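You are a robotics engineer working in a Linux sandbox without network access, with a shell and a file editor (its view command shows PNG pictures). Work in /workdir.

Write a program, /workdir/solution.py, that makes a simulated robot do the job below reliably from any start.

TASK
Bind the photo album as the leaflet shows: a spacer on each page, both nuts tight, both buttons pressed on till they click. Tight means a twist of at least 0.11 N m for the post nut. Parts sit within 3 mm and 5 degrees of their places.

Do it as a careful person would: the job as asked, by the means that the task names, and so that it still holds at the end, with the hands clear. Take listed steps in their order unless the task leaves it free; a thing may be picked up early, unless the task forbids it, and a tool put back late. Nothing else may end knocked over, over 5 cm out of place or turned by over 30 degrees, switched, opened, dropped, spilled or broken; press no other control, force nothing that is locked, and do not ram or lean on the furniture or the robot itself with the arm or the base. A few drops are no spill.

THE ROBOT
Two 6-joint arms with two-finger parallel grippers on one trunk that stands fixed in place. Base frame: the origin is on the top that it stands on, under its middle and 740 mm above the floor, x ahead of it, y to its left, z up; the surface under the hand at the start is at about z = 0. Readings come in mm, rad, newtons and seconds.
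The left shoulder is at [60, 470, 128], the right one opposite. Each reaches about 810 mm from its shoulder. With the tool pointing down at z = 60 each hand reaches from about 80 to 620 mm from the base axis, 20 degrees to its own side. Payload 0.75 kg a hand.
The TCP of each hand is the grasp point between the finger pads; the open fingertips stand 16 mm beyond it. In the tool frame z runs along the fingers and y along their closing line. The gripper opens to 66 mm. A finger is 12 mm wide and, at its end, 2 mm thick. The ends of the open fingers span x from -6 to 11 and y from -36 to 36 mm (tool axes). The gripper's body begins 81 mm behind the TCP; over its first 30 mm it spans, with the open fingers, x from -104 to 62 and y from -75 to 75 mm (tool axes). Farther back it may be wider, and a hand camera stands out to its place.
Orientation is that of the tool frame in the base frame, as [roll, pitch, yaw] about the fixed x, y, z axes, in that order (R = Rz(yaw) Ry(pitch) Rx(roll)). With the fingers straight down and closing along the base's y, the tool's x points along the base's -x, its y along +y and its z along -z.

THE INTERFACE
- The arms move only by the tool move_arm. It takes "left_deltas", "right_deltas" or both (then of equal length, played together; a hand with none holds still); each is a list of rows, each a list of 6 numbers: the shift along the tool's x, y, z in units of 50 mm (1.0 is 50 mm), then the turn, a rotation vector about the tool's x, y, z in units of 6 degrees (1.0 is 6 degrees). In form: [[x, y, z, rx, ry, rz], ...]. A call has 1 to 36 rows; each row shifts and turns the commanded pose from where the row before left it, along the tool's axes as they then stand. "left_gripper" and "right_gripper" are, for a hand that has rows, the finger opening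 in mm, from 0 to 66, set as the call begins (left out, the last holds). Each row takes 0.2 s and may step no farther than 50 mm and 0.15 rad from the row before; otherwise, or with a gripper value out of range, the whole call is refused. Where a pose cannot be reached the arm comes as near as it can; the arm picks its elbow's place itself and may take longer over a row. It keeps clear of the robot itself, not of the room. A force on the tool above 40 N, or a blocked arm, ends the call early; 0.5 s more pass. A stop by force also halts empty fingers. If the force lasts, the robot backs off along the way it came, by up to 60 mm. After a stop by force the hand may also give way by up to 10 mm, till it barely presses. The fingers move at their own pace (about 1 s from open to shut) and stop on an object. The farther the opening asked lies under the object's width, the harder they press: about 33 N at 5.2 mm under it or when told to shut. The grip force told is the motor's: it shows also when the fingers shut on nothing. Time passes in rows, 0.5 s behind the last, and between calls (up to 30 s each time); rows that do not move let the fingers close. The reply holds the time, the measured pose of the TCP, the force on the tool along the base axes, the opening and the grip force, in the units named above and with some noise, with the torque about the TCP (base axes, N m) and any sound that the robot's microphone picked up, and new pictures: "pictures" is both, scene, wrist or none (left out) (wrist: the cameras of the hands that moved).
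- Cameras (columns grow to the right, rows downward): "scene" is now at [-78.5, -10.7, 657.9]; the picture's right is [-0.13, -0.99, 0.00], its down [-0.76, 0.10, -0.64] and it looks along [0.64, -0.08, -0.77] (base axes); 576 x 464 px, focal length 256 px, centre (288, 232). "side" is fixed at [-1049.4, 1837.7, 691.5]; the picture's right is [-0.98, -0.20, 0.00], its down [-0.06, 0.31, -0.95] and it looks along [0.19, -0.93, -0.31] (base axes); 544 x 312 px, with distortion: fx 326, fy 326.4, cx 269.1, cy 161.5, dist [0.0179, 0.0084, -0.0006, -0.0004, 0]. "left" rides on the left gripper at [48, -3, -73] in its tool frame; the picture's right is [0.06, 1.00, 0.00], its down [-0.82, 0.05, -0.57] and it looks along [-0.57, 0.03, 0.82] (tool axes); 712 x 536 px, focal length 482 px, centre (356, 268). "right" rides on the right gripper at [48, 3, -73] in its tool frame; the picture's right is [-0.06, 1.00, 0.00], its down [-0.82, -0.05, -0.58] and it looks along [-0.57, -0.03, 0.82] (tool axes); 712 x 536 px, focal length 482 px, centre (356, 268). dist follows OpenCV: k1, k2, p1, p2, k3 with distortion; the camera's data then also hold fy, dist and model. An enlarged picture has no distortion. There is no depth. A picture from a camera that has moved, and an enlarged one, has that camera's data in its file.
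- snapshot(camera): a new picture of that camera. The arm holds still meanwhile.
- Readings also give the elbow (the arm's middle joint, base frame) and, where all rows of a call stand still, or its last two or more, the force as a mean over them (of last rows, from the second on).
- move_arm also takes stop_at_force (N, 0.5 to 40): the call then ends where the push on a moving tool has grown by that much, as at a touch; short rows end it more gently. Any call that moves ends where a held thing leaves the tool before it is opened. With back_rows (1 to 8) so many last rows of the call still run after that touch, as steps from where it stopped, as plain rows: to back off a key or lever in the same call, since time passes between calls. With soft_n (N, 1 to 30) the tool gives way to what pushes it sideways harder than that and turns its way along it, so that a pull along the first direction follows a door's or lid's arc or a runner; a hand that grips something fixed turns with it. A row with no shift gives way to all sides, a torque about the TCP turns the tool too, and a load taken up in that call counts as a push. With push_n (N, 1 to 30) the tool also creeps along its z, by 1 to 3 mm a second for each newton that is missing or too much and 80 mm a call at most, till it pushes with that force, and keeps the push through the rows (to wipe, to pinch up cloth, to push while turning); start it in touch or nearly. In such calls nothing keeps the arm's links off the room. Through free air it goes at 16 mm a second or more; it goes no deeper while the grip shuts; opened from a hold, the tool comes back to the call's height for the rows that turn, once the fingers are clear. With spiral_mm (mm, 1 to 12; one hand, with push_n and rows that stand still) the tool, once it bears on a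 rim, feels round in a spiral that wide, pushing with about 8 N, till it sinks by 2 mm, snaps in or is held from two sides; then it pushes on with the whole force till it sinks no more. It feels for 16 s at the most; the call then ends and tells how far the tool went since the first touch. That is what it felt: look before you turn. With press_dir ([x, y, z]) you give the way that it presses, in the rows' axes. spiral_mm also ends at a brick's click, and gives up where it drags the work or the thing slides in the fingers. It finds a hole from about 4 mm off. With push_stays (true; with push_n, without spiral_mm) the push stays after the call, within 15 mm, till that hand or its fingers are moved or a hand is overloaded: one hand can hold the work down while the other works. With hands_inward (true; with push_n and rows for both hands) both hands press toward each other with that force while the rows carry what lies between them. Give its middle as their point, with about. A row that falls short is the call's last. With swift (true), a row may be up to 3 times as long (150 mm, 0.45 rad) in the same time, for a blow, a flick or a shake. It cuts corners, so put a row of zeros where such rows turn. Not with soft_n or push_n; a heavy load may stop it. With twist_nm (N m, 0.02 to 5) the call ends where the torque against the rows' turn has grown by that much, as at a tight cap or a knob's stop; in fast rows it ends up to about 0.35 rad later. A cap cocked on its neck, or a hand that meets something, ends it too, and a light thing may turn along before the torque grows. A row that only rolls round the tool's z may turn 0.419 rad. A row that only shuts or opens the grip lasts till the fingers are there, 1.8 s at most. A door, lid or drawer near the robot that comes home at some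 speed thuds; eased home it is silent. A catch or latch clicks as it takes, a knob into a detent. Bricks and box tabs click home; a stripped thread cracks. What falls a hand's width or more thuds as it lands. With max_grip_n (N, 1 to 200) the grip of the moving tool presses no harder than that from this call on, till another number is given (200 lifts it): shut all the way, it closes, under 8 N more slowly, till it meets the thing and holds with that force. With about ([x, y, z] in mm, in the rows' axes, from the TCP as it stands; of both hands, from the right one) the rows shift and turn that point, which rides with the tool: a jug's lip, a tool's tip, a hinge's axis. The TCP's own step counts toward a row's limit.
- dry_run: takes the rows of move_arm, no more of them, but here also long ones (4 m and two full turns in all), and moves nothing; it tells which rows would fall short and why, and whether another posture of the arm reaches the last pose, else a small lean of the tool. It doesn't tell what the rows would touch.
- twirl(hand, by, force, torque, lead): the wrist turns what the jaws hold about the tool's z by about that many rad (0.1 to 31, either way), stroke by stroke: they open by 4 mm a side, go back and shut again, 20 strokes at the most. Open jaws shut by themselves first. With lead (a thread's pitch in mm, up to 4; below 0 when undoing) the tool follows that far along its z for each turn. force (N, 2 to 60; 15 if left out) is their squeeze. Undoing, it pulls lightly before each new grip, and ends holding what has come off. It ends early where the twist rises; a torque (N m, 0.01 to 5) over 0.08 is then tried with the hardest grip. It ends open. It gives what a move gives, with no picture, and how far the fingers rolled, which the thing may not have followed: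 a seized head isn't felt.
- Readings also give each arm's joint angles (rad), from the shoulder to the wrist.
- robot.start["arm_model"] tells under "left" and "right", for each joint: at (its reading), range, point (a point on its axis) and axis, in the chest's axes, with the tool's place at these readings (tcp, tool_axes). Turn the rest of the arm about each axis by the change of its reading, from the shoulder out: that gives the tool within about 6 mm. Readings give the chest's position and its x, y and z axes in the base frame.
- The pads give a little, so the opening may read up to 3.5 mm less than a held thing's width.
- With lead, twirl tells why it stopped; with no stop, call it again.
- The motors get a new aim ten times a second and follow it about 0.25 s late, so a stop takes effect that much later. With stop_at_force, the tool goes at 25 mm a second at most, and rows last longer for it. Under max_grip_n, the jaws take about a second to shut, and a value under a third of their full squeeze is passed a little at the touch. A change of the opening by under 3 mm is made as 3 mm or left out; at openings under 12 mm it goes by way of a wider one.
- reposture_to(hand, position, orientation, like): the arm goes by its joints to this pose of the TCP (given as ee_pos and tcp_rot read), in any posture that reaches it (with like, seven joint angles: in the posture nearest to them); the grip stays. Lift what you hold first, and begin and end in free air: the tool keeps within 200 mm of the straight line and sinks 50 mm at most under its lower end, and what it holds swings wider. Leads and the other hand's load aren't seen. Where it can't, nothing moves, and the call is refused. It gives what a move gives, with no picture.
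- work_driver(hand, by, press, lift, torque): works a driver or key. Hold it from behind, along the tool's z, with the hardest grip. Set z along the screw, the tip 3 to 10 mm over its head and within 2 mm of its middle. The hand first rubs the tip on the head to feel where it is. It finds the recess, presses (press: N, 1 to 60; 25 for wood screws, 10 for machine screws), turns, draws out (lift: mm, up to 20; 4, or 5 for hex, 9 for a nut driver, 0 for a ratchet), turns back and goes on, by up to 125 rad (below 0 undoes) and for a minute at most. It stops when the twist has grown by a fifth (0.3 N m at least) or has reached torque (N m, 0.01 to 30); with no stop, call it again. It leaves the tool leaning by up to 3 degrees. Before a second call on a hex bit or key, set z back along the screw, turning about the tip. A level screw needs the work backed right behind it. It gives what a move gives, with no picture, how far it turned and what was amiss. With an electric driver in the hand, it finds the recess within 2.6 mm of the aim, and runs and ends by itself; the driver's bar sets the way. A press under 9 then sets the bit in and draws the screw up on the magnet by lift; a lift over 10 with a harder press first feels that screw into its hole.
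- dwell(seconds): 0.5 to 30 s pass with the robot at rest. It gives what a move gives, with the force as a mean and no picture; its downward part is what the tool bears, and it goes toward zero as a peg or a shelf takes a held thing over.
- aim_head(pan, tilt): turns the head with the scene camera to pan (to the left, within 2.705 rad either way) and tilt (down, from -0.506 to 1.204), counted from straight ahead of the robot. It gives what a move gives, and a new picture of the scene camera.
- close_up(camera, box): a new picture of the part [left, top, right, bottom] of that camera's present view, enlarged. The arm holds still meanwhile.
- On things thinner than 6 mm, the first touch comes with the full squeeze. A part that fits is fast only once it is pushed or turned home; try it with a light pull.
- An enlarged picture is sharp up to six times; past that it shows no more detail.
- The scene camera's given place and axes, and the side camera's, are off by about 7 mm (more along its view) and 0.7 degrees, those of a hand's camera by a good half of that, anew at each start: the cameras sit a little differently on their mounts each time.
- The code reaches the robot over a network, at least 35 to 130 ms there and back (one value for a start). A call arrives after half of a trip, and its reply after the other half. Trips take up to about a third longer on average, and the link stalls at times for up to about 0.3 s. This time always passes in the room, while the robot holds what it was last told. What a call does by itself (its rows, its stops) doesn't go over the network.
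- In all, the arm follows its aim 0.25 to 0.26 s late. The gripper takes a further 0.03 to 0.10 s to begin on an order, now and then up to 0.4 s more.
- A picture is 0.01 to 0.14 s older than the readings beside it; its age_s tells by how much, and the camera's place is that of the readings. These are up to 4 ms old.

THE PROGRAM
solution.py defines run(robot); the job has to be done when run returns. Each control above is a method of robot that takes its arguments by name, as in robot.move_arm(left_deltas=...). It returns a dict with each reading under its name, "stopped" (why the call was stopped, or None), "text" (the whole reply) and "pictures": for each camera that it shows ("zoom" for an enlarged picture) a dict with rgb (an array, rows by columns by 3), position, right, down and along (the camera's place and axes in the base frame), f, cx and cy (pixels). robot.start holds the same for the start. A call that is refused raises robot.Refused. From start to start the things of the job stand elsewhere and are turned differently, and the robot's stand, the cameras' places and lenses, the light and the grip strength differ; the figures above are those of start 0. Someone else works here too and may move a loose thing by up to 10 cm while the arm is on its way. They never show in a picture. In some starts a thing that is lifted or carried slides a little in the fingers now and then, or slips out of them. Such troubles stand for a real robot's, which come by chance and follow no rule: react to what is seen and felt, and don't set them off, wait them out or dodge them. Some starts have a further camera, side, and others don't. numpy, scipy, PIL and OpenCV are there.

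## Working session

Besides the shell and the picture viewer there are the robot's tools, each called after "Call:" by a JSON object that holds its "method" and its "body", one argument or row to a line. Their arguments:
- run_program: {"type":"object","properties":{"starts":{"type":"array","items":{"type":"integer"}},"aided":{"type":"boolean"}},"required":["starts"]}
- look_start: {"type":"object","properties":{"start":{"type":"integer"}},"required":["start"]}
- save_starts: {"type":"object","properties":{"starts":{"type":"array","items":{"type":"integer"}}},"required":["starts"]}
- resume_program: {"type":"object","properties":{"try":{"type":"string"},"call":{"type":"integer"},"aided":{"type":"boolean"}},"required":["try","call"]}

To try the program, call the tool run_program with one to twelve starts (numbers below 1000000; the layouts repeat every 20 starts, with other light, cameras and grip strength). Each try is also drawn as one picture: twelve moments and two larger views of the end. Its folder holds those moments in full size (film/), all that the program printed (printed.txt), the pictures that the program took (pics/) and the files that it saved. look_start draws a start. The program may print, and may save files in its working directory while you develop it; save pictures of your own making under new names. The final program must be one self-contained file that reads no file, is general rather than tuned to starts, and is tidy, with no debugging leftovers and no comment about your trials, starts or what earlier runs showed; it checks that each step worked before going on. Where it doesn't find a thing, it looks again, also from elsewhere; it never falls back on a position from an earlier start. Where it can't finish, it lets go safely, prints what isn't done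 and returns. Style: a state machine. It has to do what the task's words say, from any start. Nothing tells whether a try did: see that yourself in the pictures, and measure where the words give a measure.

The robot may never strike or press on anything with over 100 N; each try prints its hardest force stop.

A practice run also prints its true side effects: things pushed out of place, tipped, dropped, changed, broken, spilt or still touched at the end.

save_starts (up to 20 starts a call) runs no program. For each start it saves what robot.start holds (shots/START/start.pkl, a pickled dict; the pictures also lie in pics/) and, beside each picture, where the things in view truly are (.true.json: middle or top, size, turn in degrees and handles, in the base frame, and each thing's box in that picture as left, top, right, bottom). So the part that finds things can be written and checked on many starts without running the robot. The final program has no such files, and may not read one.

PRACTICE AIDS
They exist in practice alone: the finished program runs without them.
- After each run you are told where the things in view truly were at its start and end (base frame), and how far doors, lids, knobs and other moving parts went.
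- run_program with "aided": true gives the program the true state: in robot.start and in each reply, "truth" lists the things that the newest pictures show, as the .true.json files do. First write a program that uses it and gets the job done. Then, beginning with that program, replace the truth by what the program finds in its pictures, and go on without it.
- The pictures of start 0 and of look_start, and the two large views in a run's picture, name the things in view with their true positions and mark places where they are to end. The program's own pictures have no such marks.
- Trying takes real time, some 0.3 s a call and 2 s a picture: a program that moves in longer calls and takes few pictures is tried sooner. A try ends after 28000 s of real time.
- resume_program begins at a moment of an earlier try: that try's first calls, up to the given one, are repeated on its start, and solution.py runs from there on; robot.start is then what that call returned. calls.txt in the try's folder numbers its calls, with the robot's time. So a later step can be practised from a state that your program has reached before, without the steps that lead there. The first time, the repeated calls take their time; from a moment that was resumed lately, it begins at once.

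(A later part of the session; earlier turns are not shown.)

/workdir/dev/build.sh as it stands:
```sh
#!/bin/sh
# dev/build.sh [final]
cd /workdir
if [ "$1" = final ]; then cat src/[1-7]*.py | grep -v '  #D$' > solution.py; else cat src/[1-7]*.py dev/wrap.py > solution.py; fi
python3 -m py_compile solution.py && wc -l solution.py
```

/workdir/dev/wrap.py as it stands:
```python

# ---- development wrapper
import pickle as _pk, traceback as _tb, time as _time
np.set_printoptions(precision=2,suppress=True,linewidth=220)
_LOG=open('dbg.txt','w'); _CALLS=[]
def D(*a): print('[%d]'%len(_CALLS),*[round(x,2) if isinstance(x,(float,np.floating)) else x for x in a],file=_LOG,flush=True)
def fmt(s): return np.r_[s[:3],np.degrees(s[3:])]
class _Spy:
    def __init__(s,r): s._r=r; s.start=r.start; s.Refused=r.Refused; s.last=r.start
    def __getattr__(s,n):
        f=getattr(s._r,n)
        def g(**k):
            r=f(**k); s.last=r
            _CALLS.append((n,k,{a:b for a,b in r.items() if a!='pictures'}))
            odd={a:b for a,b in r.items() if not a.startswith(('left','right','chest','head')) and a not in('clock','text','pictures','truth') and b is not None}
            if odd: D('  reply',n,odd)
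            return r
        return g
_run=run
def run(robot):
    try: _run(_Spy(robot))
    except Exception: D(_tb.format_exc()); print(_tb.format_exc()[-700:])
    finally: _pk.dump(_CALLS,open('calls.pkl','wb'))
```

```bash
cd /workdir; export OMP_NUM_THREADS=1; dev/build.sh final; grep -n "D(\|fmt(\|#D\|pickle\|open(\|truth" solution.py; python3 dev/flakes.py solution.py; awk 'length>120' solution.py | wc -l; sed -n 30,330p solution.py
```

```text
1637 solution.py
427:    return np.array([cv2.filter2D(likeness * sought, -1, stencil) for stencil in stencils])
440:        weakest = np.sort([cv2.filter2D(richness, -1, stencil) for stencil in stencils], 0)[:3].mean(0)
unused local inner disc_scores
unused local outer disc_scores
unused local index button_pose
unused local low fit_round
unused local high fit_round
unused local tilts fit_round
unused local posts strangeness
unused local x strangeness
unused local distance places_around
unused local bearing places_around
unused local tilts examine_sheet
unused local height examine_round
unused local patch clutter_beside
unused local hub round_grasp
unused local way round_grasp
unused local ground round_grasp
unused local middle bring_between
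unused local lean bring_between
unused local upright bring_back
unused local spine sight_seat
unused local heights sight_seat
unused globals ['run']
unused attrs {'pick', 'finish', 'locate', 'tighten', 'push', 'survey', 'press', 'recover', 'set_down', 'check', 'calibrate', 'thread', 'run_down'}
unknown attrs {'PRIOR'}
long lines []
0

def pose_of(position=(0, 0, 0), rotation=np.eye(3)):
    pose = np.eye(4)
    pose[:3, :3], pose[:3, 3] = rotation, position
    return pose


def rotation_of(vector):
    return cv2.Rodrigues(np.asarray(vector, float))[0]


def rotvec_of(rotation):
    return Rotation.from_matrix(rotation[:3, :3]).as_rotvec()


def shift(x=0, y=0, z=0):
    return pose_of((x, y, z))


def turn(x=0, y=0, z=0):
    return pose_of(rotation=rotation_of((x, y, z)))


def step_pose(step):
    """The pose of six numbers: a shift and a rotation vector."""
    return pose_of(step[:3], rotation_of(step[3:]))


def step_between(a, b):
    """The six numbers that lead from pose a to pose b, in the axes of a."""
    relative = inv(a) @ b
    return np.r_[relative[:3, 3], rotvec_of(relative)]


def apply(pose, points):
    return np.asarray(points, float) @ pose[:3, :3].T + pose[:3, 3]


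def nearest_rotation(matrix):
    u, _, vt = np.linalg.svd(matrix)
    return u @ vt


def level(position, yaw=0.0):
    """The pose of a thing that lies flat."""
    return pose_of(position) @ turn(z=yaw)


def pointing_down(position, yaw):
    """The pose of a tool with its fingers straight down and its x along the given bearing."""
    return level(position, yaw) @ np.diag([1.0, -1.0, -1.0, 1.0])


def yaw_of(pose):
    return np.arctan2(pose[1, 0], pose[0, 0])


def tilt_of(pose):
    return np.arccos(np.clip(pose[2, 2], -1, 1))


def wrapped(angle):
    return (angle + np.pi) % (2 * np.pi) - np.pi


def levelled(pose):
    return level(pose[:3, 3], yaw_of(pose))


def apart(a, b):
    """How far two poses lie from each other, seen from above."""
    return norm(a[:2, 3] - b[:2, 3])


def spread(across, height, tilt, yaw):
    """Standard deviations of the six numbers of a step."""
    return np.array([across, across, height, tilt * DEG, tilt * DEG, yaw * DEG], float)


# ---------------------------------------------------------------- the things

COLOURS = {
    'white': (215, 207, 190), 'kraft': (155, 123, 82), 'brass': (208, 170, 76),
    'red': (166, 50, 52), 'orange': (210, 122, 45), 'yellow': (203, 160, 42), 'green': (87, 140, 72),
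    'purple': (100, 65, 125), 'teal': (58, 146, 144),
}
PAGE_COLOURS = ('red', 'orange', 'yellow', 'green', 'purple')      # in the leaflet's order
HOLE_X, HOLE_Y = 60.0, 22.0     # the holes and posts, from the middle of a page
STUD_X, STUD_Y = 58.0, -11.0    # the studs, from the middle of the cover
BUTTON_HOLES = 3.8              # the four holes in a button's face, from its middle
BACK_Z, POST_Z = 22.0, 60.0     # heights of the back cover's face and of the post tips
COVER_Z, STUD_Z = 51.0, 55.5    # heights of the front cover's face on the pile and of its studs
BOARD_Z, RACK_Z = 8.0, 16.5     # heights of the boards and of the racks on them
ALL_ROUND = np.arange(0, 360, 5) * DEG


def edge_row(point, outward, span, white=False, facing=(-1, 1), key=False, below=False):
    """One place on an edge.

    outward leads off the thing's colour (off white, if white), span is half of the stretch that is
    read, and the edge shows while the sine at which it faces the camera lies within facing. Key
    places are those that fix where the thing is along its length. Those marked below show when
    the camera sees the thing's underside.
    """
    return np.r_[point, outward, span * np.cross(outward, UP), white, facing, key, below]


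def rectangle(x, y, z, half_x, half_y, sign=1, pitch=7.0, **kind):
    rows = []
    for side in (1, -1):
        for u in np.linspace(4 - half_x, half_x - 4, int(2 * half_x / pitch)):
            rows.append(edge_row((x + u, y + side * half_y, z), (0, side * sign, 0), 2.5, **kind))
        for v in np.linspace(4 - half_y, half_y - 4, max(3, int(2 * half_y / pitch))):
            rows.append(edge_row((x + side * half_x, y + v, z), (side * sign, 0, 0), 2.0, **kind))
    return rows


def circle(x, y, z, radius, count, sign=1, **kind):
    ways = [np.array([np.cos(a), np.sin(a), 0]) for a in np.arange(count) * 2 * np.pi / count]
    return [edge_row((x, y, z) + radius * way, sign * way, 0.12 * radius, **kind) for way in ways]


class Outline:
    """A rectangle, or a circle if it is as long as it is wide."""

    def __init__(self, length, width):
        self.length, self.width, self.round = length, width, length == width

    def distance(self, x, y):
        """How far points lie outside it."""
        if self.round:
            return np.hypot(x, y) - self.width / 2
        return np.maximum(abs(x) - self.length / 2, abs(y) - self.width / 2)

    def beyond(self, pose, points):
        """How far points lie outside it when it is at that pose."""
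        local = apply(inv(pose), points)
        return self.distance(local[..., 0], local[..., 1])


class Shape(Outline):
    """The edges of a thing and its coloured face.

    The origin is the middle of that face, and shading tells how far its tone may differ at an edge.
    The edges of a glossy thing are told by hue alone.
    """

    def __init__(self, rows, covers, length, width, height, hole_y=HOLE_Y, shading=0.6, glossy=False):
        super().__init__(length, width)
        rows = np.array(rows)
        self.points, self.outward, self.span = rows[:, 0:3], rows[:, 3:6], rows[:, 6:9]
        self.white, self.facing = rows[:, 9] > 0, rows[:, 10:12]
        self.key, self.below = rows[:, 12] > 0, rows[:, 13] > 0
        self.covers, self.height, self.shading, self.glossy = covers, height, shading, glossy
        self.yaws = [0.0] if self.round else ALL_ROUND
        self.holes = np.array([(0, 0, -height)] if self.round else [(x, hole_y, -height) for x in (-HOLE_X, HOLE_X)])
        x, y = np.meshgrid(np.arange(-84, 85, 2.0), np.arange(-28, 29, 2.0))
        inner = np.all([covers(x + dx, y + dy) for dx in (-1.5, 1.5) for dy in (-1.5, 1.5)], axis=0)
        self.face = np.c_[x[inner], y[inner], 0 * x[inner]]

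    def stencil(self, yaw, u, v):
        """Weights on the grid u, v that tell the face, turned by yaw, from what is around it."""
        x, y = u * np.cos(yaw) + v * np.sin(yaw), v * np.cos(yaw) - u * np.sin(yaw)
        face = self.covers(x, y)
        rest = ~face & (self.distance(x, y) < 6)
        weights = face / face.sum() - rest / rest.sum()
        for hole_x, hole_y, _ in self.holes if self.key.any() and not self.round else ():
            from_hole = np.hypot(x - hole_x, y - hole_y)
            hole, rim = from_hole < 3, (from_hole > 4) & (from_hole < 6.5)
            weights += 0.15 * (rim / rim.sum() - hole / hole.sum())
        return weights.astype(np.float32)


def within(x, y, half_x, half_y):
    return (abs(x) <= half_x) & (abs(y) <= half_y)


def punched(half_width, hole_y):
    rows = rectangle(0, 0, 0, 85, half_width, pitch=5, facing=(-1, 0.08))
    for side in (1, -1):
        rows += circle(side * HOLE_X, hole_y, 0, 3.0, 24, sign=-1, facing=(-1, 0.1), key=True)
    return rows


def photos():
    rows = []
    for x in (-54, 0, 54):
        rows += rectangle(x, -6.5, 3, 24, 18.5, pitch=9, white=True)
        rows += rectangle(x, -6.5, 3, 22.5, 17, pitch=9, sign=-1, white=True)
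    return rows


BACK = Shape(rectangle(0, 0, 0, 85, 29, pitch=5), lambda x, y: within(x, y, 85, 29), 170, 58, 4.0, shading=0.3)
PAGE = Shape(punched(29, HOLE_Y) + photos(),
             lambda x, y: within(x, y, 85, 29) & ~within(x, y + 6.5, 78, 18.5), 170, 58, 2.0)
COVER = Shape(punched(29, HOLE_Y) + rectangle(0, -7, 0, 32, 12, pitch=4, white=True),
              lambda x, y: within(x, y, 85, 29) & ~within(x, y + 7, 32, 12), 170, 58, 4.0)
SPACER = Shape(punched(7, 0), lambda x, y: within(x, y, 85, 7), 170, 14, 3.0, hole_y=0.0)
NUT = Shape(circle(0, 0, 0, 9.75, 36) + circle(0, 0, -10, 9.75, 36, facing=(0.2, 1))
            + circle(0, 0, 0, 2.7, 16, sign=-1, key=True)
            + circle(0, 0, -10, 9.75, 36, below=True) + circle(0, 0, 0, 9.75, 36, facing=(0.2, 1), below=True)
            + circle(0, 0, -13, 2.7, 16, sign=-1, key=True, below=True),
            lambda x, y: (np.hypot(x, y) <= 10) & (np.hypot(x, y) > 2.7), 20, 20, 13.0)
BUTTON = Shape(circle(0, 0, 0, 12.6, 48, facing=(-1, 0)) + circle(0, 0, -4, 12.55, 48, facing=(0, 0.56))
               + circle(0, 0, -10.3, 9, 32, facing=(0.62, 1))
               + circle(0, 0, 0, 12.6, 48, facing=(0, 1), below=True)
               + circle(0, 0, -4, 12.55, 48, facing=(-0.56, 0), below=True)
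               + circle(0, 0, -10.3, 9, 32, facing=(-1, -0.62), below=True),
               lambda x, y: np.hypot(x, y) <= 13, 26, 26, 10.3, glossy=True)
LEAFLET = Outline(400, 580)     # what the leaflet on its stand hides of the table

# ---------------------------------------------------------------- seeing

def tone(rgb):
    """Colours as two logarithmic ratios and a lightly weighted brightness."""
    log = np.log(np.asarray(rgb, np.float32) + 12)
    return np.stack([log[..., 0] - log[..., 1], log[..., 2] - log[..., 1], 0.35 * log.mean(-1)], -1)


def colour_name(seen):
    """The sheets' colour that a tone is nearest to; the bright ones are told apart by hue alone."""
    hues = {name: tone(COLOURS[name])[:2] for name in PAGE_COLOURS + ('teal',)}
    if norm(seen[:2] - tone(COLOURS['kraft'])[:2]) < 0.27:
        return 'kraft'
    return max(hues, key=lambda name: seen[:2] @ hues[name] / norm(hues[name]))


def camera_pose(picture):
    axes = np.c_[picture['right'], picture['down'], picture['along']]
    return pose_of(picture['position'], nearest_rotation(axes))


class View:
    """A picture with the pose of its camera, its colour cast and the parts that the fingers hide."""

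    def __init__(self, picture, pose, cast=np.zeros(3)):
        self.rgb = np.asarray(picture['rgb'], np.float32)
        self.pose, self.cast, self.focal = pose, cast, float(picture['f'])
        self.centre = np.array([picture['cx'], picture['cy']], float) - 0.5
        self.clear = np.ones(self.rgb.shape[:2], np.float32)

    def project(self, points):
        local = apply(inv(self.pose), points)
        return self.centre + self.focal * local[..., :2] / np.maximum(local[..., 2:], 1.0)

    @staticmethod
    def read(image, pixels):
        grid = np.clip(pixels, -9, 9999).reshape(len(pixels), -1, 2).astype(np.float32)
        values = cv2.remap(image, grid, None, cv2.INTER_LINEAR)
        return values.reshape(pixels.shape[:-1] + image.shape[2:])

    def shows(self, pixels):
        return self.read(self.clear, pixels) > 0.99

    def hide(self, points):
        outline = cv2.convexHull(self.project(points).round().astype(np.int32))
        cv2.fillConvexPoly(self.clear, outline, 0)

    def expected(self, colour):
        return tone(COLOURS[colour]) + self.cast

    def tone_at(self, points):
        """The middling tone at those of the points that show, or None."""
        pixels = self.project(points)
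        pixels = pixels[self.shows(pixels)]
        return tone(np.median(self.read(self.rgb, pixels), 0)) if len(pixels) > 5 else None


@dataclass
class Sighting:
    pose: np.ndarray
    support: float = 0.0        # share of the edges in view that were found where they belong
    count: int = 0              # how many these are
    keys: float = 0.0           # that share among the key edges
    colour: str = None          # the sheets' colour that is nearest to its face's
    information: np.ndarray = None

    @property
    def merit(self):
        return self.support * self.count

    def sure(self, support=0.65, count=25):
        return self.support >= support and self.count >= count


def from_below(view, shape, pose):
    """Whether the view shows the thing's underside."""
    return shape.below.any() and apply(inv(pose), view.pose[:3, 3])[2] < -shape.height / 2


def trace_edges(view, shape, pose, ink, radius):
    """Looks across each edge of the shape, radius pixels either way.

    Gives the rows in view, for each the pixel of its edge and the normal there, and which were found.
    """
    points = apply(pose, shape.points)
    outward, span = shape.outward @ pose[:3, :3].T, shape.span @ pose[:3, :3].T
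    to_eye = view.pose[:3, 3] - points
    facing = (outward * to_eye).sum(1) / norm(to_eye, axis=1)
    pixels = view.project(points)
    along = view.project(points + span) - pixels
```

```bash
cd /workdir; cp solution.py bak/sol_039_final.py
```

```text
(no output)
```

Call:
{"method": "run_program", "body": {
  "starts": [1000,1001,1002,1003,1004,1005,1006,1007,1008,1009,1010,1011],
  "aided": false
}}

```text
start 1000: the program ran to its end; ended at 1330 s after 786 calls; force stops 0; side effects: none; picture: runs/039_start1000/film.png
truly, at the start (base frame, mm): album page middle [352.0, -279.0, 19.0], turned -89.0 degrees; spacer strip middle [405.0, 392.0, 18.0], turned 0.0 degrees; album page middle [270.0, 222.0, 19.0], turned -90.0 degrees; spacer strip middle [405.0, 362.0, 18.0], turned 0.0 degrees; album page middle [450.0, 222.0, 19.0], turned -90.0 degrees; spacer strip middle [405.0, 332.0, 18.0], turned 0.0 degrees; album page middle [262.0, -280.0, 19.0], turned -89.0 degrees; spacer strip middle [398.0, -395.0, 18.0], turned 1.0 degrees; album page middle [360.0, 222.0, 19.0], turned -90.0 degrees; spacer strip middle [398.0, -437.0, 18.0], turned 1.0 degrees; front cover middle [442.0, -279.0, 21.0], turned -89.0 degrees; post nut middle [292.0, 370.0, 14.0], turned -90.0 degrees; post nut middle [163.0, 148.0, 7.0], turned -20.0 degrees; snap button middle [305.0, -477.0, 6.0], turned -11.0 degrees; snap button middle [173.0, -208.0, 6.0], turned -5.0 degrees; back cover middle [375.0, -30.0, 39.0], turned -90.0 degrees
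truly, at the end (base frame, mm): album page middle [376.0, -30.0, 24.0], turned -90.0 degrees; spacer strip middle [398.0, -30.0, 25.0], turned -90.0 degrees; album page middle [376.0, -30.0, 29.0], turned -90.0 degrees; spacer strip middle [397.0, -30.0, 30.0], turned -90.0 degrees; album page middle [376.0, -30.0, 34.0], turned -90.0 degrees; spacer strip middle [398.0, -29.0, 45.0], turned -90.0 degrees; album page middle [376.0, -29.0, 39.0], turned -90.0 degrees; album page middle [376.0, -29.0, 44.0], turned -90.0 degrees; spacer strip middle [398.0, -29.0, 40.0], turned 90.0 degrees; front cover middle [376.0, -30.0, 51.0], turned -90.0 degrees; post nut middle [398.0, 30.0, 57.0], turned 158.0 degrees; post nut middle [398.0, -90.0, 57.0], turned -54.0 degrees; snap button middle [365.0, 28.0, 56.0], turned 63.0 degrees; snap button middle [365.0, -88.0, 56.0], turned -83.0 degrees; right page board middle [352.0, -327.0, 8.0], turned -89.0 degrees; left page board middle [360.0, 270.0, 8.0], turned -90.0 degrees
the orange page, thread: it has tilted in the fingers
The album is bound.

start 1001: the program ran to its end; ended at 1239 s after 722 calls; force stops 0; side effects: none; picture: runs/039_start1001/film.png
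truly, at the start (base frame, mm): album page middle [306.0, -205.0, 19.0], turned -87.0 degrees; spacer strip middle [359.0, 467.0, 18.0], turned 0.0 degrees; album page middle [225.0, 297.0, 19.0], turned -90.0 degrees; spacer strip middle [359.0, 437.0, 18.0], turned 0.0 degrees; album page middle [405.0, 298.0, 19.0], turned -90.0 degrees; spacer strip middle [359.0, 407.0, 18.0], turned 0.0 degrees; album page middle [217.0, -210.0, 19.0], turned -87.0 degrees; spacer strip middle [357.0, -319.0, 18.0], turned 3.0 degrees; album page middle [315.0, 297.0, 19.0], turned -90.0 degrees; spacer strip middle [360.0, -361.0, 18.0], turned 3.0 degrees; front cover middle [396.0, -200.0, 21.0], turned -87.0 degrees; post nut middle [246.0, 445.0, 14.0], turned -90.0 degrees; post nut middle [34.0, 226.0, 7.0], turned 50.0 degrees; snap button middle [248.0, -348.0, 13.0], turned -87.0 degrees; snap button middle [60.0, -181.0, 6.0], turned 9.0 degrees; back cover middle [325.0, 20.0, 39.0], turned -90.0 degrees
truly, at the end (base frame, mm): album page middle [325.0, 21.0, 24.0], turned -90.0 degrees; spacer strip middle [347.0, 20.0, 35.0], turned -90.0 degrees; album page middle [325.0, 21.0, 29.0], turned -90.0 degrees; spacer strip middle [347.0, 20.0, 40.0], turned -90.0 degrees; album page middle [326.0, 21.0, 34.0], turned -90.0 degrees; spacer strip middle [347.0, 21.0, 45.0], turned -90.0 degrees; album page middle [325.0, 21.0, 39.0], turned -90.0 degrees; album page middle [325.0, 21.0, 44.0], turned -90.0 degrees; spacer strip middle [347.0, 20.0, 25.0], turned 90.0 degrees; front cover middle [325.0, 22.0, 51.0], turned -90.0 degrees; post nut middle [348.0, 81.0, 57.0], turned 149.0 degrees; post nut middle [348.0, -39.0, 57.0], turned 28.0 degrees; snap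 button middle [315.0, 80.0, 56.0], turned 28.0 degrees; snap button middle [314.0, -36.0, 56.0], turned -78.0 degrees; left page board middle [314.0, 345.0, 8.0], turned -90.0 degrees; right page board middle [309.0, -253.0, 8.0], turned -87.0 degrees
The album is bound.

start 1002: the program ran to its end; ended at 1214 s after 743 calls; force stops 0; side effects: none; picture: runs/039_start1002/film.png
truly, at the start (base frame, mm): album page middle [356.0, -271.0, 19.0], turned -87.0 degrees; spacer strip middle [412.0, 363.0, 18.0], turned -1.0 degrees; album page middle [273.0, 196.0, 19.0], turned -91.0 degrees; spacer strip middle [411.0, 333.0, 18.0], turned -1.0 degrees; album page middle [453.0, 192.0, 19.0], turned -91.0 degrees; spacer strip middle [410.0, 303.0, 18.0], turned -1.0 degrees; album page middle [266.0, -275.0, 19.0], turned -87.0 degrees; spacer strip middle [406.0, -384.0, 18.0], turned 3.0 degrees; album page middle [363.0, 194.0, 19.0], turned -91.0 degrees; spacer strip middle [408.0, -426.0, 18.0], turned 3.0 degrees; front cover middle [446.0, -266.0, 21.0], turned -87.0 degrees; post nut middle [298.0, 344.0, 14.0], turned -91.0 degrees; post nut middle [211.0, 342.0, 7.0], turned -84.0 degrees; snap button middle [296.0, -413.0, 13.0], turned -87.0 degrees; snap button middle [132.0, -256.0, 6.0], turned 1.0 degrees; back cover middle [375.0, -30.0, 39.0], turned -90.0 degrees
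truly, at the end (base frame, mm): album page middle [376.0, -29.0, 24.0], turned -90.0 degrees; spacer strip middle [398.0, -29.0, 25.0], turned -90.0 degrees; album page middle [376.0, -29.0, 29.0], turned -90.0 degrees; spacer strip middle [398.0, -29.0, 35.0], turned -90.0 degrees; album page middle [376.0, -29.0, 34.0], turned -90.0 degrees; spacer strip middle [398.0, -29.0, 30.0], turned -90.0 degrees; album page middle [376.0, -29.0, 39.0], turned -90.0 degrees; spacer strip middle [398.0, -29.0, 45.0], turned 90.0 degrees; album page middle [376.0, -29.0, 44.0], turned -90.0 degrees; spacer strip middle [398.0, -29.0, 40.0], turned 90.0 degrees; front cover middle [376.0, -29.0, 51.0], turned -90.0 degrees; post nut middle [398.0, 31.0, 57.0], turned 174.0 degrees; post nut middle [398.0, -89.0, 57.0], turned -154.0 degrees; snap button middle [366.0, 29.0, 56.0], turned 48.0 degrees; snap button middle [365.0, -87.0, 56.0], turned -73.0 degrees; right page board middle [358.0, -318.0, 8.0], turned -87.0 degrees
the right nut, tighten: it still runs free
The album is bound.

start 1003: the program ran to its end; ended at 1225 s after 772 calls; force stops 0; side effects: none; picture: runs/039_start1003/film.png
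truly, at the start (base frame, mm): album page middle [342.0, -280.0, 19.0], turned -82.0 degrees; spacer strip middle [405.0, 392.0, 18.0], turned 0.0 degrees; album page middle [270.0, 222.0, 19.0], turned -90.0 degrees; spacer strip middle [405.0, 362.0, 18.0], turned 0.0 degrees; album page middle [450.0, 222.0, 19.0], turned -90.0 degrees; spacer strip middle [405.0, 332.0, 18.0], turned 0.0 degrees; album page middle [253.0, -292.0, 19.0], turned -82.0 degrees; spacer strip middle [402.0, -389.0, 18.0], turned 8.0 degrees; album page middle [360.0, 222.0, 19.0], turned -90.0 degrees; spacer strip middle [408.0, -430.0, 18.0], turned 8.0 degrees; front cover middle [432.0, -268.0, 21.0], turned -82.0 degrees; post nut middle [292.0, 370.0, 14.0], turned -90.0 degrees; post nut middle [78.0, 307.0, 7.0], turned -131.0 degrees; snap button middle [329.0, -479.0, 9.0], turned -34.0 degrees; snap button middle [107.0, -334.0, 6.0], turned -99.0 degrees; back cover middle [375.0, -30.0, 39.0], turned -90.0 degrees
truly, at the end (base frame, mm): album page middle [376.0, -31.0, 24.0], turned -90.0 degrees; spacer strip middle [397.0, -30.0, 25.0], turned -90.0 degrees; album page middle [375.0, -30.0, 29.0], turned -90.0 degrees; spacer strip middle [398.0, -30.0, 30.0], turned -90.0 degrees; album page middle [376.0, -30.0, 34.0], turned -90.0 degrees; spacer strip middle [398.0, -30.0, 35.0], turned -90.0 degrees; album page middle [376.0, -31.0, 39.0], turned -90.0 degrees; spacer strip middle [397.0, -31.0, 40.0], turned 90.0 degrees; album page middle [376.0, -30.0, 44.0], turned -90.0 degrees; spacer strip middle [398.0, -29.0, 45.0], turned 90.0 degrees; front cover middle [376.0, -31.0, 51.0], turned -90.0 degrees; post nut middle [398.0, 30.0, 57.0], turned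 156.0 degrees; post nut middle [398.0, -90.0, 57.0], turned 123.0 degrees; snap button middle [365.0, 27.0, 56.0], turned -171.0 degrees; snap button middle [365.0, -89.0, 56.0], turned -169.0 degrees; right page board middle [349.0, -327.0, 8.0], turned -82.0 degrees
The album is bound.

start 1004: the program ran to its end; ended at 1252 s after 770 calls; force stops 0; side effects: none; picture: runs/039_start1004/film.png
truly, at the start (base frame, mm): album page middle [364.0, -256.0, 19.0], turned -92.0 degrees; spacer strip middle [412.0, 385.0, 18.0], turned 0.0 degrees; album page middle [276.0, 215.0, 19.0], turned -90.0 degrees; spacer strip middle [412.0, 355.0, 18.0], turned 0.0 degrees; album page middle [456.0, 214.0, 19.0], turned -90.0 degrees; spacer strip middle [412.0, 325.0, 18.0], turned 0.0 degrees; album page middle [275.0, -253.0, 19.0], turned -92.0 degrees; spacer strip middle [406.0, -373.0, 18.0], turned -2.0 degrees; album page middle [366.0, 215.0, 19.0], turned -90.0 degrees; spacer strip middle [404.0, -415.0, 18.0], turned -2.0 degrees; front cover middle [454.0, -259.0, 21.0], turned -92.0 degrees; post nut middle [299.0, 363.0, 14.0], turned -90.0 degrees; post nut middle [238.0, 400.0, 14.0], turned 38.0 degrees; snap button middle [294.0, -394.0, 13.0], turned -92.0 degrees; snap button middle [153.0, -309.0, 6.0], turned -175.0 degrees; right page board middle [363.0, -304.0, 8.0], turned -92.0 degrees
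truly, at the end (base frame, mm): album page middle [376.0, -30.0, 24.0], turned -90.0 degrees; spacer strip middle [397.0, -30.0, 25.0], turned -90.0 degrees; album page middle [376.0, -30.0, 29.0], turned -90.0 degrees; spacer strip middle [398.0, -30.0, 30.0], turned -90.0 degrees; album page middle [376.0, -30.0, 34.0], turned -90.0 degrees; spacer strip middle [397.0, -29.0, 35.0], turned -90.0 degrees; album page middle [375.0, -29.0, 39.0], turned -90.0 degrees; spacer strip middle [397.0, -30.0, 45.0], turned 90.0 degrees; album page middle [376.0, -30.0, 44.0], turned -90.0 degrees; spacer strip middle [398.0, -29.0, 40.0], turned 90.0 degrees; front cover middle [376.0, -30.0, 51.0], turned -90.0 degrees; post nut middle [398.0, 30.0, 57.0], turned 170.0 degrees; post nut middle [398.0, -90.0, 57.0], turned -2.0 degrees; snap button middle [365.0, 28.0, 56.0], turned 43.0 degrees; snap button middle [365.0, -88.0, 56.0], turned 144.0 degrees; right page board middle [363.0, -304.0, 8.0], turned -92.0 degrees
The album is bound.

start 1005: the program ran to its end; ended at 1198 s after 707 calls; force stops 0; side effects: none; picture: runs/039_start1005/film.png
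truly, at the start (base frame, mm): album page middle [349.0, -288.0, 19.0], turned -84.0 degrees; spacer strip middle [410.0, 409.0, 18.0], turned -3.0 degrees; album page middle [266.0, 246.0, 19.0], turned -93.0 degrees; spacer strip middle [408.0, 379.0, 18.0], turned -3.0 degrees; album page middle [446.0, 237.0, 19.0], turned -93.0 degrees; spacer strip middle [407.0, 349.0, 18.0], turned -3.0 degrees; album page middle [259.0, -296.0, 19.0], turned -84.0 degrees; spacer strip middle [405.0, -399.0, 18.0], turned 6.0 degrees; album page middle [356.0, 242.0, 19.0], turned -93.0 degrees; spacer strip middle [409.0, -441.0, 18.0], turned 6.0 degrees; front cover middle [438.0, -279.0, 21.0], turned -84.0 degrees; post nut middle [296.0, 393.0, 14.0], turned -93.0 degrees; post nut middle [171.0, 341.0, 7.0], turned 114.0 degrees; snap button middle [297.0, -433.0, 13.0], turned -84.0 degrees; snap button middle [248.0, -468.0, 13.0], turned 96.0 degrees; back cover middle [375.0, -30.0, 39.0], turned -90.0 degrees
truly, at the end (base frame, mm): album page middle [376.0, -29.0, 24.0], turned -89.0 degrees; spacer strip middle [398.0, -30.0, 40.0], turned -90.0 degrees; album page middle [376.0, -29.0, 29.0], turned -90.0 degrees; spacer strip middle [397.0, -29.0, 35.0], turned -90.0 degrees; album page middle [375.0, -29.0, 34.0], turned -90.0 degrees; spacer strip middle [398.0, -29.0, 45.0], turned -90.0 degrees; album page middle [376.0, -30.0, 39.0], turned -90.0 degrees; spacer strip middle [398.0, -29.0, 25.0], turned 91.0 degrees; album page middle [376.0, -29.0, 44.0], turned -90.0 degrees; spacer strip middle [397.0, -29.0, 30.0], turned 90.0 degrees; front cover middle [376.0, -30.0, 51.0], turned -90.0 degrees; post nut middle [398.0, 31.0, 57.0], turned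 150.0 degrees; post nut middle [398.0, -89.0, 57.0], turned 65.0 degrees; snap button middle [365.0, 28.0, 56.0], turned 45.0 degrees; snap button middle [365.0, -88.0, 56.0], turned 23.0 degrees; right page board middle [353.0, -336.0, 8.0], turned -84.0 degrees
The album is bound.

start 1006: the program ran to its end; ended at 1178 s after 770 calls; force stops 0; side effects: none; picture: runs/039_start1006/film.png
truly, at the start (base frame, mm): album page middle [305.0, -258.0, 19.0], turned -86.0 degrees; spacer strip middle [355.0, 442.0, 18.0], turned 0.0 degrees; album page middle [220.0, 272.0, 19.0], turned -90.0 degrees; spacer strip middle [355.0, 412.0, 18.0], turned 0.0 degrees; album page middle [400.0, 272.0, 19.0], turned -90.0 degrees; spacer strip middle [355.0, 382.0, 18.0], turned 0.0 degrees; album page middle [215.0, -264.0, 19.0], turned -86.0 degrees; spacer strip middle [357.0, -371.0, 18.0], turned 4.0 degrees; album page middle [310.0, 272.0, 19.0], turned -90.0 degrees; spacer strip middle [360.0, -413.0, 18.0], turned 4.0 degrees; front cover middle [395.0, -253.0, 21.0], turned -86.0 degrees; post nut middle [243.0, 443.0, 14.0], turned 73.0 degrees; post nut middle [158.0, 366.0, 7.0], turned 56.0 degrees; snap button middle [248.0, -402.0, 13.0], turned -86.0 degrees; snap button middle [108.0, -173.0, 6.0], turned 85.0 degrees; back cover middle [325.0, 20.0, 39.0], turned -90.0 degrees
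truly, at the end (base frame, mm): album page middle [325.0, 20.0, 24.0], turned -90.0 degrees; spacer strip middle [348.0, 21.0, 35.0], turned -90.0 degrees; album page middle [325.0, 21.0, 29.0], turned -90.0 degrees; spacer strip middle [347.0, 21.0, 30.0], turned -90.0 degrees; album page middle [325.0, 21.0, 34.0], turned -90.0 degrees; spacer strip middle [347.0, 20.0, 25.0], turned -90.0 degrees; album page middle [325.0, 20.0, 39.0], turned -90.0 degrees; spacer strip middle [347.0, 21.0, 40.0], turned 90.0 degrees; album page middle [325.0, 21.0, 44.0], turned -90.0 degrees; spacer strip middle [347.0, 21.0, 45.0], turned 90.0 degrees; front cover middle [325.0, 21.0, 51.0], turned -90.0 degrees; post nut middle [348.0, 81.0, 57.0], turned -140.0 degrees; post nut middle [348.0, -39.0, 57.0], turned -34.0 degrees; snap button middle [314.0, 79.0, 56.0], turned 43.0 degrees; snap button middle [315.0, -37.0, 56.0], turned 6.0 degrees; left page board middle [310.0, 320.0, 8.0], turned -90.0 degrees
the right nut, pick: the fingers do not come down beside it
The album is bound.

start 1007: the program ran to its end; ended at 1215 s after 682 calls; force stops 0; side effects: none; picture: runs/039_start1007/film.png
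truly, at the start (base frame, mm): album page middle [360.0, -282.0, 19.0], turned -90.0 degrees; spacer strip middle [407.0, 369.0, 18.0], turned 1.0 degrees; album page middle [276.0, 196.0, 19.0], turned -89.0 degrees; spacer strip middle [408.0, 339.0, 18.0], turned 1.0 degrees; album page middle [456.0, 200.0, 19.0], turned -89.0 degrees; spacer strip middle [409.0, 309.0, 18.0], turned 1.0 degrees; album page middle [270.0, -282.0, 19.0], turned -90.0 degrees; spacer strip middle [405.0, -398.0, 18.0], turned 0.0 degrees; album page middle [366.0, 198.0, 19.0], turned -89.0 degrees; spacer strip middle [405.0, -440.0, 18.0], turned 0.0 degrees; front cover middle [450.0, -282.0, 21.0], turned -90.0 degrees; post nut middle [295.0, 344.0, 14.0], turned -89.0 degrees; post nut middle [160.0, 230.0, 7.0], turned -76.0 degrees; snap button middle [294.0, -422.0, 13.0], turned -90.0 degrees; snap button middle [179.0, -365.0, 6.0], turned 100.0 degrees; back cover middle [375.0, -30.0, 39.0], turned -90.0 degrees
truly, at the end (base frame, mm): album page middle [375.0, -30.0, 24.0], turned -90.0 degrees; spacer strip middle [397.0, -31.0, 40.0], turned -90.0 degrees; album page middle [376.0, -30.0, 29.0], turned -90.0 degrees; spacer strip middle [397.0, -31.0, 45.0], turned -90.0 degrees; album page middle [376.0, -31.0, 34.0], turned -90.0 degrees; spacer strip middle [397.0, -30.0, 35.0], turned -90.0 degrees; album page middle [375.0, -30.0, 39.0], turned -90.0 degrees; spacer strip middle [398.0, -30.0, 25.0], turned 90.0 degrees; album page middle [376.0, -31.0, 44.0], turned -90.0 degrees; spacer strip middle [397.0, -31.0, 30.0], turned 90.0 degrees; front cover middle [376.0, -31.0, 51.0], turned -90.0 degrees; post nut middle [398.0, 30.0, 57.0], turned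 157.0 degrees; post nut middle [398.0, -90.0, 57.0], turned -107.0 degrees; snap button middle [365.0, 27.0, 56.0], turned 48.0 degrees; snap button middle [365.0, -89.0, 56.0], turned 62.0 degrees; right page board middle [360.0, -330.0, 8.0], turned -90.0 degrees
The album is bound.

start 1008: the program ran to its end; ended at 1183 s after 701 calls; force stops 0; side effects: none; picture: runs/039_start1008/film.png
truly, at the start (base frame, mm): album page middle [350.0, -235.0, 19.0], turned -87.0 degrees; spacer strip middle [405.0, 433.0, 18.0], turned 1.0 degrees; album page middle [274.0, 260.0, 19.0], turned -89.0 degrees; spacer strip middle [406.0, 403.0, 18.0], turned 1.0 degrees; album page middle [454.0, 264.0, 19.0], turned -89.0 degrees; spacer strip middle [407.0, 373.0, 18.0], turned 1.0 degrees; album page middle [260.0, -240.0, 19.0], turned -87.0 degrees; spacer strip middle [400.0, -349.0, 18.0], turned 3.0 degrees; album page middle [364.0, 262.0, 19.0], turned -89.0 degrees; spacer strip middle [403.0, -391.0, 18.0], turned 3.0 degrees; front cover middle [440.0, -230.0, 21.0], turned -87.0 degrees; post nut middle [293.0, 408.0, 14.0], turned -89.0 degrees; post nut middle [216.0, 279.0, 9.0], turned 17.0 degrees; snap button middle [290.0, -433.0, 10.0], turned 106.0 degrees; snap button middle [52.0, -165.0, 6.0], turned 67.0 degrees; back cover middle [375.0, 20.0, 39.0], turned -90.0 degrees
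truly, at the end (base frame, mm): album page middle [375.0, 20.0, 24.0], turned -90.0 degrees; spacer strip middle [397.0, 21.0, 45.0], turned -90.0 degrees; album page middle [375.0, 21.0, 29.0], turned -90.0 degrees; spacer strip middle [397.0, 21.0, 35.0], turned -90.0 degrees; album page middle [375.0, 20.0, 34.0], turned -90.0 degrees; spacer strip middle [397.0, 20.0, 40.0], turned -90.0 degrees; album page middle [375.0, 21.0, 39.0], turned -90.0 degrees; spacer strip middle [397.0, 21.0, 25.0], turned 90.0 degrees; album page middle [375.0, 21.0, 44.0], turned -90.0 degrees; spacer strip middle [397.0, 21.0, 30.0], turned 90.0 degrees; front cover middle [375.0, 21.0, 51.0], turned -90.0 degrees; post nut middle [398.0, 81.0, 57.0], turned 153.0 degrees; post nut middle [398.0, -39.0, 57.0], turned -92.0 degrees; snap button middle [364.0, 79.0, 56.0], turned 154.0 degrees; snap button middle [364.0, -37.0, 56.0], turned -22.0 degrees; left page board middle [363.0, 310.0, 8.0], turned -89.0 degrees
The album is bound.

start 1009: the program ran to its end; ended at 1210 s after 748 calls; force stops 0; side effects: none; picture: runs/039_start1009/film.png
truly, at the start (base frame, mm): album page middle [360.0, -282.0, 19.0], turned -90.0 degrees; spacer strip middle [413.0, 402.0, 18.0], turned -2.0 degrees; album page middle [273.0, 236.0, 19.0], turned -92.0 degrees; spacer strip middle [412.0, 372.0, 18.0], turned -2.0 degrees; album page middle [453.0, 231.0, 19.0], turned -92.0 degrees; spacer strip middle [411.0, 342.0, 18.0], turned -2.0 degrees; album page middle [270.0, -282.0, 19.0], turned -90.0 degrees; spacer strip middle [405.0, -398.0, 18.0], turned 0.0 degrees; album page middle [363.0, 234.0, 19.0], turned -92.0 degrees; spacer strip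 middle [405.0, -440.0, 18.0], turned 0.0 degrees; front cover middle [450.0, -282.0, 21.0], turned -90.0 degrees; post nut middle [298.0, 350.0, 14.0], turned 138.0 degrees; post nut middle [123.0, 307.0, 7.0], turned 36.0 degrees; snap button middle [294.0, -422.0, 13.0], turned -90.0 degrees; snap button middle [201.0, -196.0, 6.0], turned -5.0 degrees; back cover middle [375.0, -30.0, 39.0], turned -90.0 degrees
truly, at the end (base frame, mm): album page middle [376.0, -29.0, 24.0], turned -90.0 degrees; spacer strip middle [398.0, -29.0, 35.0], turned -90.0 degrees; album page middle [376.0, -30.0, 29.0], turned -90.0 degrees; spacer strip middle [398.0, -30.0, 40.0], turned -90.0 degrees; album page middle [376.0, -29.0, 34.0], turned -90.0 degrees; spacer strip middle [398.0, -29.0, 45.0], turned -90.0 degrees; album page middle [376.0, -29.0, 39.0], turned -90.0 degrees; spacer strip middle [398.0, -30.0, 25.0], turned 90.0 degrees; album page middle [376.0, -30.0, 44.0], turned -90.0 degrees; spacer strip middle [398.0, -29.0, 30.0], turned 90.0 degrees; front cover middle [377.0, -29.0, 51.0], turned -90.0 degrees; post nut middle [398.0, 31.0, 57.0], turned 29.0 degrees; post nut middle [398.0, -89.0, 57.0], turned 1.0 degrees; snap button middle [366.0, 29.0, 56.0], turned 43.0 degrees; snap button middle [366.0, -87.0, 56.0], turned -36.0 degrees; right page board middle [360.0, -330.0, 8.0], turned -90.0 degrees
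The album is bound.

start 1010: the program ran to its end; ended at 1304 s after 779 calls; force stops 0; side effects: none; picture: runs/039_start1010/film.png
truly, at the start (base frame, mm): album page middle [360.0, -253.0, 19.0], turned -88.0 degrees; spacer strip middle [408.0, 412.0, 18.0], turned 0.0 degrees; album page middle [274.0, 241.0, 19.0], turned -90.0 degrees; spacer strip middle [408.0, 382.0, 18.0], turned 0.0 degrees; album page middle [454.0, 242.0, 19.0], turned -90.0 degrees; spacer strip middle [408.0, 352.0, 18.0], turned 0.0 degrees; album page middle [270.0, -255.0, 19.0], turned -88.0 degrees; spacer strip middle [408.0, -367.0, 18.0], turned 2.0 degrees; album page middle [364.0, 242.0, 19.0], turned -90.0 degrees; spacer strip middle [409.0, -409.0, 18.0], turned 2.0 degrees; front cover middle [450.0, -250.0, 21.0], turned -88.0 degrees; post nut middle [295.0, 389.0, 14.0], turned -90.0 degrees; post nut middle [290.0, 425.0, 14.0], turned 146.0 degrees; snap button middle [298.0, -394.0, 13.0], turned -88.0 degrees; snap button middle [55.0, -287.0, 6.0], turned 64.0 degrees; back cover middle [375.0, 20.0, 39.0], turned -90.0 degrees
truly, at the end (base frame, mm): album page middle [375.0, 21.0, 24.0], turned -90.0 degrees; spacer strip middle [398.0, 20.0, 25.0], turned -90.0 degrees; album page middle [375.0, 20.0, 29.0], turned -90.0 degrees; spacer strip middle [398.0, 21.0, 30.0], turned -90.0 degrees; album page middle [376.0, 21.0, 34.0], turned -90.0 degrees; spacer strip middle [398.0, 21.0, 35.0], turned -90.0 degrees; album page middle [375.0, 21.0, 39.0], turned -90.0 degrees; spacer strip middle [397.0, 20.0, 40.0], turned 90.0 degrees; album page middle [376.0, 20.0, 44.0], turned -90.0 degrees; spacer strip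 middle [397.0, 20.0, 45.0], turned 90.0 degrees; front cover middle [375.0, 20.0, 51.0], turned -90.0 degrees; post nut middle [398.0, 80.0, 57.0], turned 166.0 degrees; post nut middle [398.0, -40.0, 57.0], turned 152.0 degrees; snap button middle [364.0, 78.0, 56.0], turned 51.0 degrees; snap button middle [365.0, -38.0, 56.0], turned -29.0 degrees; right page board middle [361.0, -301.0, 8.0], turned -88.0 degrees
The album is bound.

start 1011: the program ran to its end; ended at 1257 s after 752 calls; force stops 0; side effects: none; picture: runs/039_start1011/film.png
truly, at the start (base frame, mm): album page middle [355.0, -291.0, 19.0], turned -92.0 degrees; spacer strip middle [411.0, 393.0, 18.0], turned -1.0 degrees; album page middle [274.0, 225.0, 19.0], turned -91.0 degrees; spacer strip middle [411.0, 363.0, 18.0], turned -1.0 degrees; album page middle [454.0, 223.0, 19.0], turned -91.0 degrees; spacer strip middle [410.0, 333.0, 18.0], turned -1.0 degrees; album page middle [266.0, -288.0, 19.0], turned -92.0 degrees; spacer strip middle [397.0, -408.0, 18.0], turned -2.0 degrees; album page middle [364.0, 224.0, 19.0], turned -91.0 degrees; spacer strip middle [396.0, -450.0, 18.0], turned -2.0 degrees; front cover middle [445.0, -294.0, 21.0], turned -92.0 degrees; post nut middle [298.0, 373.0, 14.0], turned -91.0 degrees; post nut middle [120.0, 154.0, 7.0], turned 151.0 degrees; snap button middle [331.0, -485.0, 10.0], turned 169.0 degrees; snap button middle [115.0, -267.0, 6.0], turned 78.0 degrees; right page board middle [354.0, -339.0, 8.0], turned -92.0 degrees
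truly, at the end (base frame, mm): album page middle [375.0, -30.0, 24.0], turned -90.0 degrees; spacer strip middle [397.0, -29.0, 25.0], turned -90.0 degrees; album page middle [375.0, -29.0, 29.0], turned -90.0 degrees; spacer strip middle [398.0, -29.0, 30.0], turned -90.0 degrees; album page middle [376.0, -29.0, 34.0], turned -90.0 degrees; spacer strip middle [398.0, -29.0, 35.0], turned -90.0 degrees; album page middle [375.0, -30.0, 39.0], turned -90.0 degrees; spacer strip middle [397.0, -29.0, 40.0], turned 90.0 degrees; album page middle [376.0, -30.0, 44.0], turned -90.0 degrees; spacer strip middle [397.0, -29.0, 45.0], turned 90.0 degrees; front cover middle [375.0, -29.0, 51.0], turned -90.0 degrees; post nut middle [397.0, 31.0, 57.0], turned 166.0 degrees; post nut middle [397.0, -89.0, 57.0], turned 137.0 degrees; snap button middle [364.0, 29.0, 56.0], turned -92.0 degrees; snap button middle [364.0, -87.0, 56.0], turned 4.0 degrees; right page board middle [354.0, -339.0, 8.0], turned -92.0 degrees
the spacer on the purple page, pick: stopped in row 5 (right hand): the held thing left the tool; the commanded pose is now the measured one
The album is bound.
```

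View /workdir/runs/039_start1011/film.png

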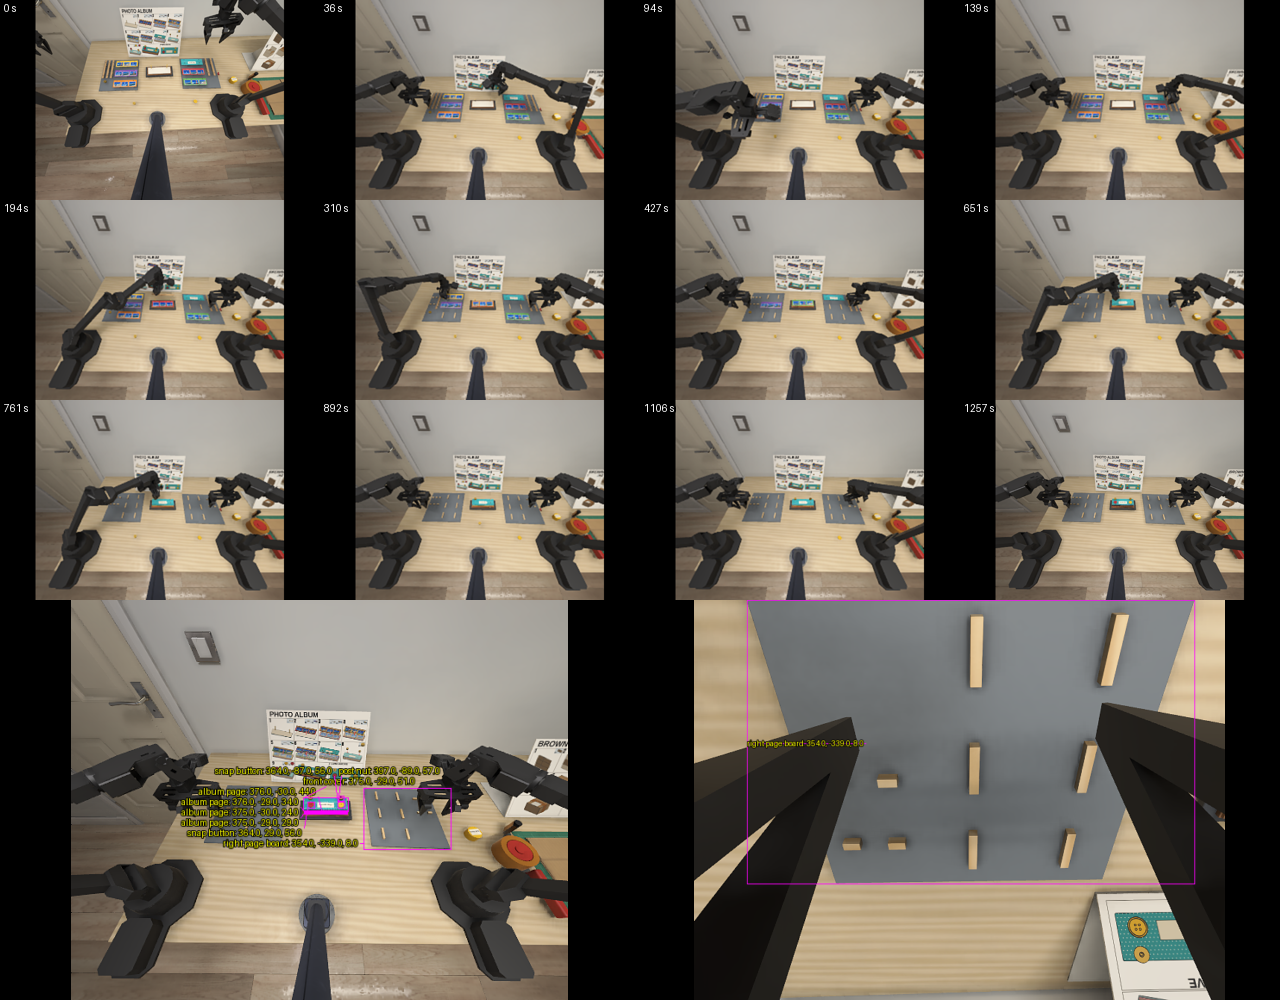

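```bash
cd /workdir; cat dev/c3.py; ls runs/039_start1002 runs/039_start1002/film; grep -n "twist_nm" runs/039_start1002/calls.txt | cut -c1-330 | tail -32
```

```text
import re,glob,sys,pickle,numpy as np
def nut(r,side):
    T=[t for t in (r.get('truth') or []) if 'nut' in t['name'] and 50<t['centre'][2]<70 and t['centre'][0]>320]
    T=[t for t in T if (t['centre'][1]>0)==(side=='left')]
    return T[0] if T else None
for run in sys.argv[1:]:
  for d in sorted(glob.glob('runs/%s_start*'%run)):
    C=pickle.load(open(d+'/calls.pkl','rb')); tot={}; out={}; sq={}
    for i,(n,k,r) in enumerate(C):
        if 'twist_nm' in k:
            h='left' if 'left_deltas' in k else 'right'
            a,b=nut(C[i-1][2],h),nut(r,h)
            if a is None or b is None: out.setdefault(h,[]).append('?'); continue
            roll=-np.degrees(r[h+'_joint angles'][6]-C[i-1][2][h+'_joint angles'][6])*(1 if h=='left' else -1)
            if h not in tot: tot[h]=[0,a['yaw']]
            pre=(tot[h][1]-a['yaw']+180)%360-180
            dy=(a['yaw']-b['yaw']); dy=dy+360*round((roll-dy)/360) if roll>250 and not r['stopped'] else (dy+30)%360-30
            tot[h][0]+=pre+dy; tot[h][1]=b['yaw']; sq[h]=r[h+'_gripper_force']
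            if tot[h][0]>2000: out.setdefault(h,[]).append('%s%d(%d/%d)%s'%('F' if k['twist_nm']<.12 else 's',tot[h][0],dy,roll,'*' if r['stopped'] else ':%.2f'%r[h+'_wrist_torque'][2]))
    for h in out: print(d[5:],h[0],sq.get(h),' '.join(out[h]))
runs/039_start1002:
calls.txt
film
film.png
pics
printed.txt
solution.py

runs/039_start1002/film:
00_0s.png
01_44s.png
02_87s.png
03_146s.png
04_207s.png
05_293s.png
06_405s.png
07_558s.png
08_732s.png
09_902s.png
10_1055s.png
11_1214s.png
```

```bash
cd /workdir; sed -n '560,600p' runs/039_start1002/calls.txt | cut -c1-300; ls runs/039_start1002/pics | tail -12; cat runs/039_start1002/printed.txt
```

```text
560 914.5 s move_arm
561 915.9 s move_arm
562 916.6 s move_arm
563 917.6 s move_arm
564 918.4 s move_arm
565 919.1 s move_arm
566 919.9 s move_arm
567 920.7 s move_arm
568 922.5 s move_arm
569 927.0 s move_arm
570 928.7 s move_arm
571 929.7 s move_arm
572 930.6 s move_arm
573 931.6 s move_arm
574 932.6 s move_arm
575 933.5 s move_arm
576 934.3 s move_arm
577 935.1 s move_arm
578 935.8 s move_arm
579 936.6 s move_arm
580 938.4 s move_arm
581 942.9 s move_arm
582 944.5 s move_arm
583 945.5 s move_arm
584 946.2 s move_arm
585 947.2 s move_arm
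586 948.0 s move_arm
587 948.7 s move_arm
588 949.5 s move_arm
589 951.2 s move_arm
590 954.6 s move_arm
591 956.4 s move_arm
592 957.3 s move_arm
593 958.3 s move_arm
594 959.3 s move_arm
595 960.2 s move_arm
596 961.0 s move_arm
597 961.8 s move_arm
598 962.5 s move_arm
599 963.3 s move_arm
600 965.1 s move_arm
775_right.json
775_right.png
778_right.json
778_right.png
788_right.json
788_right.png
790_right.json
790_right.png
797_right.json
797_right.png
799_right.json
799_right.png
the right nut, tighten: it still runs free
The album is bound.
```

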